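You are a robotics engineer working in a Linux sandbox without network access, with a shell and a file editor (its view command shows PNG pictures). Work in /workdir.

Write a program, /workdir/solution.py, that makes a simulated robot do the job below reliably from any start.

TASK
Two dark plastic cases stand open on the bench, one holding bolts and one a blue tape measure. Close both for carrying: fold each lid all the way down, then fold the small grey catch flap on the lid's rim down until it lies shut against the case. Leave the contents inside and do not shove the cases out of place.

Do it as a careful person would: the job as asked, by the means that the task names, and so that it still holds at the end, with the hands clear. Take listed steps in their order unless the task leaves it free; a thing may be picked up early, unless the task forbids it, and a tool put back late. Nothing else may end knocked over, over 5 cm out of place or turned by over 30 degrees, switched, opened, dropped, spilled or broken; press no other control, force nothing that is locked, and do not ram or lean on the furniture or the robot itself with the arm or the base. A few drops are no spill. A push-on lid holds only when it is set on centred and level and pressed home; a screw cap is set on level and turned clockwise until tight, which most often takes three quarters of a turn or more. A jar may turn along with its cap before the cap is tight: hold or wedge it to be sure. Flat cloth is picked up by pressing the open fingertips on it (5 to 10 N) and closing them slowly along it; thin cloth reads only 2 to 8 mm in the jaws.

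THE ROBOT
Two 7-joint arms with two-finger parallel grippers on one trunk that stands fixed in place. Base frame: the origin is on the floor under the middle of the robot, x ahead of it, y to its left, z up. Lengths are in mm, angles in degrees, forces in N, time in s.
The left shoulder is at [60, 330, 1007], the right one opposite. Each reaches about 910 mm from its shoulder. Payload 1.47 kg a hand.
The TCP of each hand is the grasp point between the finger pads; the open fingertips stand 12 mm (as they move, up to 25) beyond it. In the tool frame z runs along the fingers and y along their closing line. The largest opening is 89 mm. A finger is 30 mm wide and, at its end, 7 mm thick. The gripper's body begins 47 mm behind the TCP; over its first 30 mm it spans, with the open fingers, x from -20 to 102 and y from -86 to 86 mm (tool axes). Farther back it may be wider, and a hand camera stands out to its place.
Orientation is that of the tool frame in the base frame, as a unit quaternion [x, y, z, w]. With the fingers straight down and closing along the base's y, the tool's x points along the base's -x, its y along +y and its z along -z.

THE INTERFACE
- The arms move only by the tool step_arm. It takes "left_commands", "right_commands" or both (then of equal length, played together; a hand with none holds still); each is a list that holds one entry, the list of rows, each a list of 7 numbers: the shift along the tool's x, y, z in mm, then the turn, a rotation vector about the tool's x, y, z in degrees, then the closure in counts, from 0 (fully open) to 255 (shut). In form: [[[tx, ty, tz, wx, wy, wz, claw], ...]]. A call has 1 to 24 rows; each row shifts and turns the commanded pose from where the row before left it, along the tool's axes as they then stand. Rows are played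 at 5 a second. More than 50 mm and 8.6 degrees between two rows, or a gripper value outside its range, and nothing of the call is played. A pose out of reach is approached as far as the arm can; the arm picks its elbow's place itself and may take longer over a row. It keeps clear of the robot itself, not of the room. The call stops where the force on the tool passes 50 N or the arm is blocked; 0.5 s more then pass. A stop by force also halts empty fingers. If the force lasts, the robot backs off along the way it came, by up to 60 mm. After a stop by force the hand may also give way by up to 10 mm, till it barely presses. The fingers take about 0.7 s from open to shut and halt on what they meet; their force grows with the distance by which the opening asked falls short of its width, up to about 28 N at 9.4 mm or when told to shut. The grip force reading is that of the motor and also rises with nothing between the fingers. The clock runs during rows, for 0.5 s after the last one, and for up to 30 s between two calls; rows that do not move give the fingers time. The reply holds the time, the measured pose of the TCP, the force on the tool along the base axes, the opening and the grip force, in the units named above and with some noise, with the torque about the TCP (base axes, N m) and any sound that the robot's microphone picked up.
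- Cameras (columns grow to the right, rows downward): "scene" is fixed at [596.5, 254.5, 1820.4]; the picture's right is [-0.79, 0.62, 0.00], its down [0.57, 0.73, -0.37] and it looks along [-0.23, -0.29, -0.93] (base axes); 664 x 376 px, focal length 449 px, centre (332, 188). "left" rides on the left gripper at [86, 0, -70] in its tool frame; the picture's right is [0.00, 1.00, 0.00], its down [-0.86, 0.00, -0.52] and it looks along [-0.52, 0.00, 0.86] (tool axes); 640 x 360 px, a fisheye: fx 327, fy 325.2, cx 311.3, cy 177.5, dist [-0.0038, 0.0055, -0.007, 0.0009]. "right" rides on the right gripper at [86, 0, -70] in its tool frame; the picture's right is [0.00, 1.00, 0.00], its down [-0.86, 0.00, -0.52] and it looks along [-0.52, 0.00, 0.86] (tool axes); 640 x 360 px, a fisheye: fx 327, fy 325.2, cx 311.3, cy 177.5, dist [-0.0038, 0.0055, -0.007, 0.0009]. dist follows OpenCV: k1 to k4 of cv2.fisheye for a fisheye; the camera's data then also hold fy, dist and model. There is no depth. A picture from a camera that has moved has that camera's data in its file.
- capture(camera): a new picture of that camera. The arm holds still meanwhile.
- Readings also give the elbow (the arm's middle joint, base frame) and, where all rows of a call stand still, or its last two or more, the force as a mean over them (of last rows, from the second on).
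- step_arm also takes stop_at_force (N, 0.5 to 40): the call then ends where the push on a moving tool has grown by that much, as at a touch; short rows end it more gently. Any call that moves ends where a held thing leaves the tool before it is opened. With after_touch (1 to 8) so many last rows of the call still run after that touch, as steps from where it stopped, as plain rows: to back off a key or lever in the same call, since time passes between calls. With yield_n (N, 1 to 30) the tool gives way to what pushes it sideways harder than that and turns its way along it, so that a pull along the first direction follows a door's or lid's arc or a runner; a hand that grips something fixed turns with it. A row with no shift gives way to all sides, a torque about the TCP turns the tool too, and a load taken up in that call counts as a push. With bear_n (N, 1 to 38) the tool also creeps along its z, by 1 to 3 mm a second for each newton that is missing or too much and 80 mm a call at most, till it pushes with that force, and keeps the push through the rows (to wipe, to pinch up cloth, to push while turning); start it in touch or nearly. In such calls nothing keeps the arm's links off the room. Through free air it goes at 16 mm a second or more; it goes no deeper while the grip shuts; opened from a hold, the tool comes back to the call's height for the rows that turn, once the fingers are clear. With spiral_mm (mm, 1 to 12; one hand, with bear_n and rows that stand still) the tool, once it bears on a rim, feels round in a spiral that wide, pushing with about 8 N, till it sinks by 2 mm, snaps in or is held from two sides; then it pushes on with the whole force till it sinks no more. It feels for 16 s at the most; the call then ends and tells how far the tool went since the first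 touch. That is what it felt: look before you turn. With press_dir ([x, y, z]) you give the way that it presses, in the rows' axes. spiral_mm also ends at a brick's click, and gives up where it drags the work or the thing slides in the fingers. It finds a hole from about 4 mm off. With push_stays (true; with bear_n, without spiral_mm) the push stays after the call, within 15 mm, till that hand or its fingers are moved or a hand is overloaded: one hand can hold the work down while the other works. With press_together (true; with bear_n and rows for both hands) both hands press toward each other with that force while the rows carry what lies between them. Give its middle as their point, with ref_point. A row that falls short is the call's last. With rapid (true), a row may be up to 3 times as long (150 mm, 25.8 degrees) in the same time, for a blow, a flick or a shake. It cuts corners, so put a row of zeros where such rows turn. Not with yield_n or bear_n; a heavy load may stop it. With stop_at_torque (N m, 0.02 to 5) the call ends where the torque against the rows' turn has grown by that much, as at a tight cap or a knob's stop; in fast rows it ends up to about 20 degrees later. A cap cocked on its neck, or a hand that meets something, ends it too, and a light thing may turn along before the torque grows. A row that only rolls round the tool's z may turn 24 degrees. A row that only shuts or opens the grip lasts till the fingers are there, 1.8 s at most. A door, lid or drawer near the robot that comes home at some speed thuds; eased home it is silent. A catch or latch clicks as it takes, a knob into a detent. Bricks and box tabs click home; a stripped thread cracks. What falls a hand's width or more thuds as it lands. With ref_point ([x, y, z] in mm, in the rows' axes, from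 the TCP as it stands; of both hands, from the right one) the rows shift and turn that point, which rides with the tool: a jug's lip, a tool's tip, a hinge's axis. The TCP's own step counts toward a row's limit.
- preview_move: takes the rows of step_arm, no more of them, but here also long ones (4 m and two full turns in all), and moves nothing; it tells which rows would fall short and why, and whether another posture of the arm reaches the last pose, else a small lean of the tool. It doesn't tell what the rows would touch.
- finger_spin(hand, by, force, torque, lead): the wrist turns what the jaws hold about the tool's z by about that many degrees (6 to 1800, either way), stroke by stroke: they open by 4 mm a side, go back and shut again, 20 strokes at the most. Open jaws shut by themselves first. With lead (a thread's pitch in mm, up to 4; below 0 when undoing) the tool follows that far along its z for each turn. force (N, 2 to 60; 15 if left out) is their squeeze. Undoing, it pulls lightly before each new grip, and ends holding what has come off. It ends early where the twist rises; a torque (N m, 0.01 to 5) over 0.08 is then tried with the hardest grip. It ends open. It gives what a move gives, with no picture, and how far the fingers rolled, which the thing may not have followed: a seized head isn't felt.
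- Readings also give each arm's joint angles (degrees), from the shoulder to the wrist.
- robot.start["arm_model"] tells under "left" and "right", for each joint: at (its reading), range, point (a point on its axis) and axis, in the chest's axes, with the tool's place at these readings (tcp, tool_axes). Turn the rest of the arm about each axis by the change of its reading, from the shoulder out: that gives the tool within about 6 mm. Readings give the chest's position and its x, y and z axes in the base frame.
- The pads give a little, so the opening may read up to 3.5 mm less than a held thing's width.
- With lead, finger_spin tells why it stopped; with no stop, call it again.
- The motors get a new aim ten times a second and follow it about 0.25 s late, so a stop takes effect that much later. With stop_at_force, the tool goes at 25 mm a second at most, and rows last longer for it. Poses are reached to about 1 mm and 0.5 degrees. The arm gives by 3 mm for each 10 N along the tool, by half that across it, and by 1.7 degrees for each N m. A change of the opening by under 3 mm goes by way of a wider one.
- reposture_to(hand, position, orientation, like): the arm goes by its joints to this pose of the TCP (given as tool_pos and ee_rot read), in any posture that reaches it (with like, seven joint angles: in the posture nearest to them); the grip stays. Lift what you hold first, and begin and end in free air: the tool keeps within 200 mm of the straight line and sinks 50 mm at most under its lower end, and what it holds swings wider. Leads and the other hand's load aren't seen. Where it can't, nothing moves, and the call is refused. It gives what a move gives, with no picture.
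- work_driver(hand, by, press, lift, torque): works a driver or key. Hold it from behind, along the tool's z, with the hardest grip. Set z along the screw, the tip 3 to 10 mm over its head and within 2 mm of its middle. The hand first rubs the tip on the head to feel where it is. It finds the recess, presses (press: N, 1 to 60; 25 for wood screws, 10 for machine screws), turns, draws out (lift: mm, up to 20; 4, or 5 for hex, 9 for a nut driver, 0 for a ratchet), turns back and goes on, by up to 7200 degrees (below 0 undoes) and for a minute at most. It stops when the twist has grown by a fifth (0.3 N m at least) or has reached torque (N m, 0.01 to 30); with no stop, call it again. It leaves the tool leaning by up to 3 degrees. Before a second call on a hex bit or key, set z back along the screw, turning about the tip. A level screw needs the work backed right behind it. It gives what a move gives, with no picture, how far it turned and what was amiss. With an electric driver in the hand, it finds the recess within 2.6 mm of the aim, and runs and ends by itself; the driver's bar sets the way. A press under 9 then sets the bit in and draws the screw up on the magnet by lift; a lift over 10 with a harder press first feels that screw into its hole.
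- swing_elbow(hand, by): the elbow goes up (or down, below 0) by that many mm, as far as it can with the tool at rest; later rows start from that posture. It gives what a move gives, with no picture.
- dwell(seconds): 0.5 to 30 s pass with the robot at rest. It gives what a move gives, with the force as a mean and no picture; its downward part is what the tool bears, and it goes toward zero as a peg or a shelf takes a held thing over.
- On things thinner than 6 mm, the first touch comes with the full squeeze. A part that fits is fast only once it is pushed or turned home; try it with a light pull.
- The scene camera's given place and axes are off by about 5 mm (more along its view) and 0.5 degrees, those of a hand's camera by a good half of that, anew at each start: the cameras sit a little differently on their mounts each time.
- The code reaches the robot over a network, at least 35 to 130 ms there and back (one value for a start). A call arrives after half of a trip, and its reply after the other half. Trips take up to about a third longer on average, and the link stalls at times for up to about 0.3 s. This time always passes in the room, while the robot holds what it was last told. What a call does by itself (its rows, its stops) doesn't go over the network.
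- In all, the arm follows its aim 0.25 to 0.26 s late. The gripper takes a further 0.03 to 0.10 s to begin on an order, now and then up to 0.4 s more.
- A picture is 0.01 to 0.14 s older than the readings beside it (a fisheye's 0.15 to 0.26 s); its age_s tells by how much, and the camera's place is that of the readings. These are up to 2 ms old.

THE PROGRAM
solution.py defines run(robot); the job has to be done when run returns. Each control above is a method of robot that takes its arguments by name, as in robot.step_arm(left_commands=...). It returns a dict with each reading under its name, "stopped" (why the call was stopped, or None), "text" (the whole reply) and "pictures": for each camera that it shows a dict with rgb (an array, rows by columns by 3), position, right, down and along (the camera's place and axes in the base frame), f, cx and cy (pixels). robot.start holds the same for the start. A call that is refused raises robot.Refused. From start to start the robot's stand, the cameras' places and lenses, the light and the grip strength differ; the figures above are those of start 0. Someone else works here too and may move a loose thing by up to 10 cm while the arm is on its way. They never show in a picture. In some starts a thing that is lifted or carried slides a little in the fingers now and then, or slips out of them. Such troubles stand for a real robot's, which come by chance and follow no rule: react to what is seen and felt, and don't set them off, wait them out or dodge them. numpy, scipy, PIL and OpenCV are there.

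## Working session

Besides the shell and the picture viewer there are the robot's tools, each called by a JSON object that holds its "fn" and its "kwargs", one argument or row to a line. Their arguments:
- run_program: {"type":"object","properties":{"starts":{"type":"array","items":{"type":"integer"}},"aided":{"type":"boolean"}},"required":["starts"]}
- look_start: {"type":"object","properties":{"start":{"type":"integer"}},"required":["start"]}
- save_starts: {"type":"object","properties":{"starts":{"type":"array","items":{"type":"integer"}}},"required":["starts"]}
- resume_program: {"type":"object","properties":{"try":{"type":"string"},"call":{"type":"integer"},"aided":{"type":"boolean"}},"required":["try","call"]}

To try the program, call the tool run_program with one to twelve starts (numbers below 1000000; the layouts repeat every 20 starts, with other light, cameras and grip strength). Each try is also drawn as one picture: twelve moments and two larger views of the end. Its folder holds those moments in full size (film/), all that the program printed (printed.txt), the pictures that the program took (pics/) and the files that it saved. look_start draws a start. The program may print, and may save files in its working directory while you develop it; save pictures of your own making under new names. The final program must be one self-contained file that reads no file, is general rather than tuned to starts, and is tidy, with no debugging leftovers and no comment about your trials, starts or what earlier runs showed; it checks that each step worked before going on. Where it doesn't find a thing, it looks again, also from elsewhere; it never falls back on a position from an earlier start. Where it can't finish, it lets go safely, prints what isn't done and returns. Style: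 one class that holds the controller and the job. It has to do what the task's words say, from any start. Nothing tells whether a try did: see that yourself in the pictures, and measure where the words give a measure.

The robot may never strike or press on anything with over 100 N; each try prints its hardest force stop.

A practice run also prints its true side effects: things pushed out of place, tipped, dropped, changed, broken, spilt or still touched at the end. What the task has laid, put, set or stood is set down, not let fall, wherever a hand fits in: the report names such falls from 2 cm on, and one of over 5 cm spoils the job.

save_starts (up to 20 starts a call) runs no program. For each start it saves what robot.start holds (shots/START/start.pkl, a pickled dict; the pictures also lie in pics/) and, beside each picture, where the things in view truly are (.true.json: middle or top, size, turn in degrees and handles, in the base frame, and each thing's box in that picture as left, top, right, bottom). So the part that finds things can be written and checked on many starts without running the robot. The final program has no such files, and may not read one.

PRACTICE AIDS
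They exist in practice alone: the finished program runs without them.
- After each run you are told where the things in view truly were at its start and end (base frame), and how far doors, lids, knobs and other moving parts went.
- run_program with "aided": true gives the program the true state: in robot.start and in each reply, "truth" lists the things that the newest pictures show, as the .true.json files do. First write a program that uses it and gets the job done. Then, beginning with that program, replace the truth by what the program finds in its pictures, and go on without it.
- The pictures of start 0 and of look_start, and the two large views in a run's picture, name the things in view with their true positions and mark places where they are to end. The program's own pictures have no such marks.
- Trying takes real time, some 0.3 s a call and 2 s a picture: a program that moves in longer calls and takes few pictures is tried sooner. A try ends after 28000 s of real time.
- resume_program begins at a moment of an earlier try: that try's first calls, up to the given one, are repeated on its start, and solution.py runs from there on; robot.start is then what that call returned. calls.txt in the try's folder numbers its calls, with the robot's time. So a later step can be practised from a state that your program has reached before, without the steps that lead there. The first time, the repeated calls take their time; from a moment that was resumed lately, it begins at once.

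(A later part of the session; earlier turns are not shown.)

View /workdir/flap_2104.png

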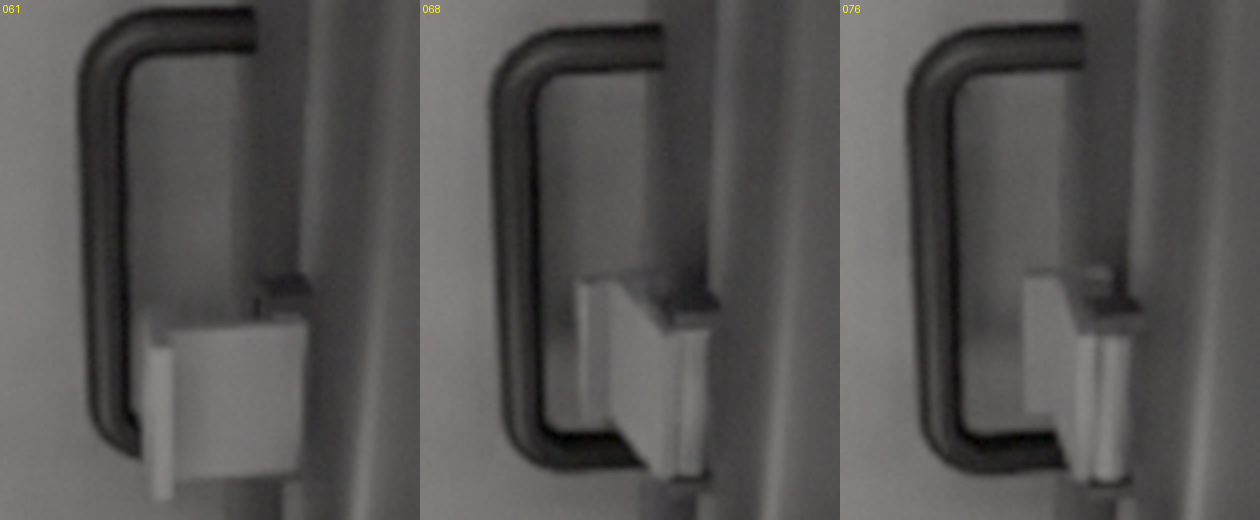

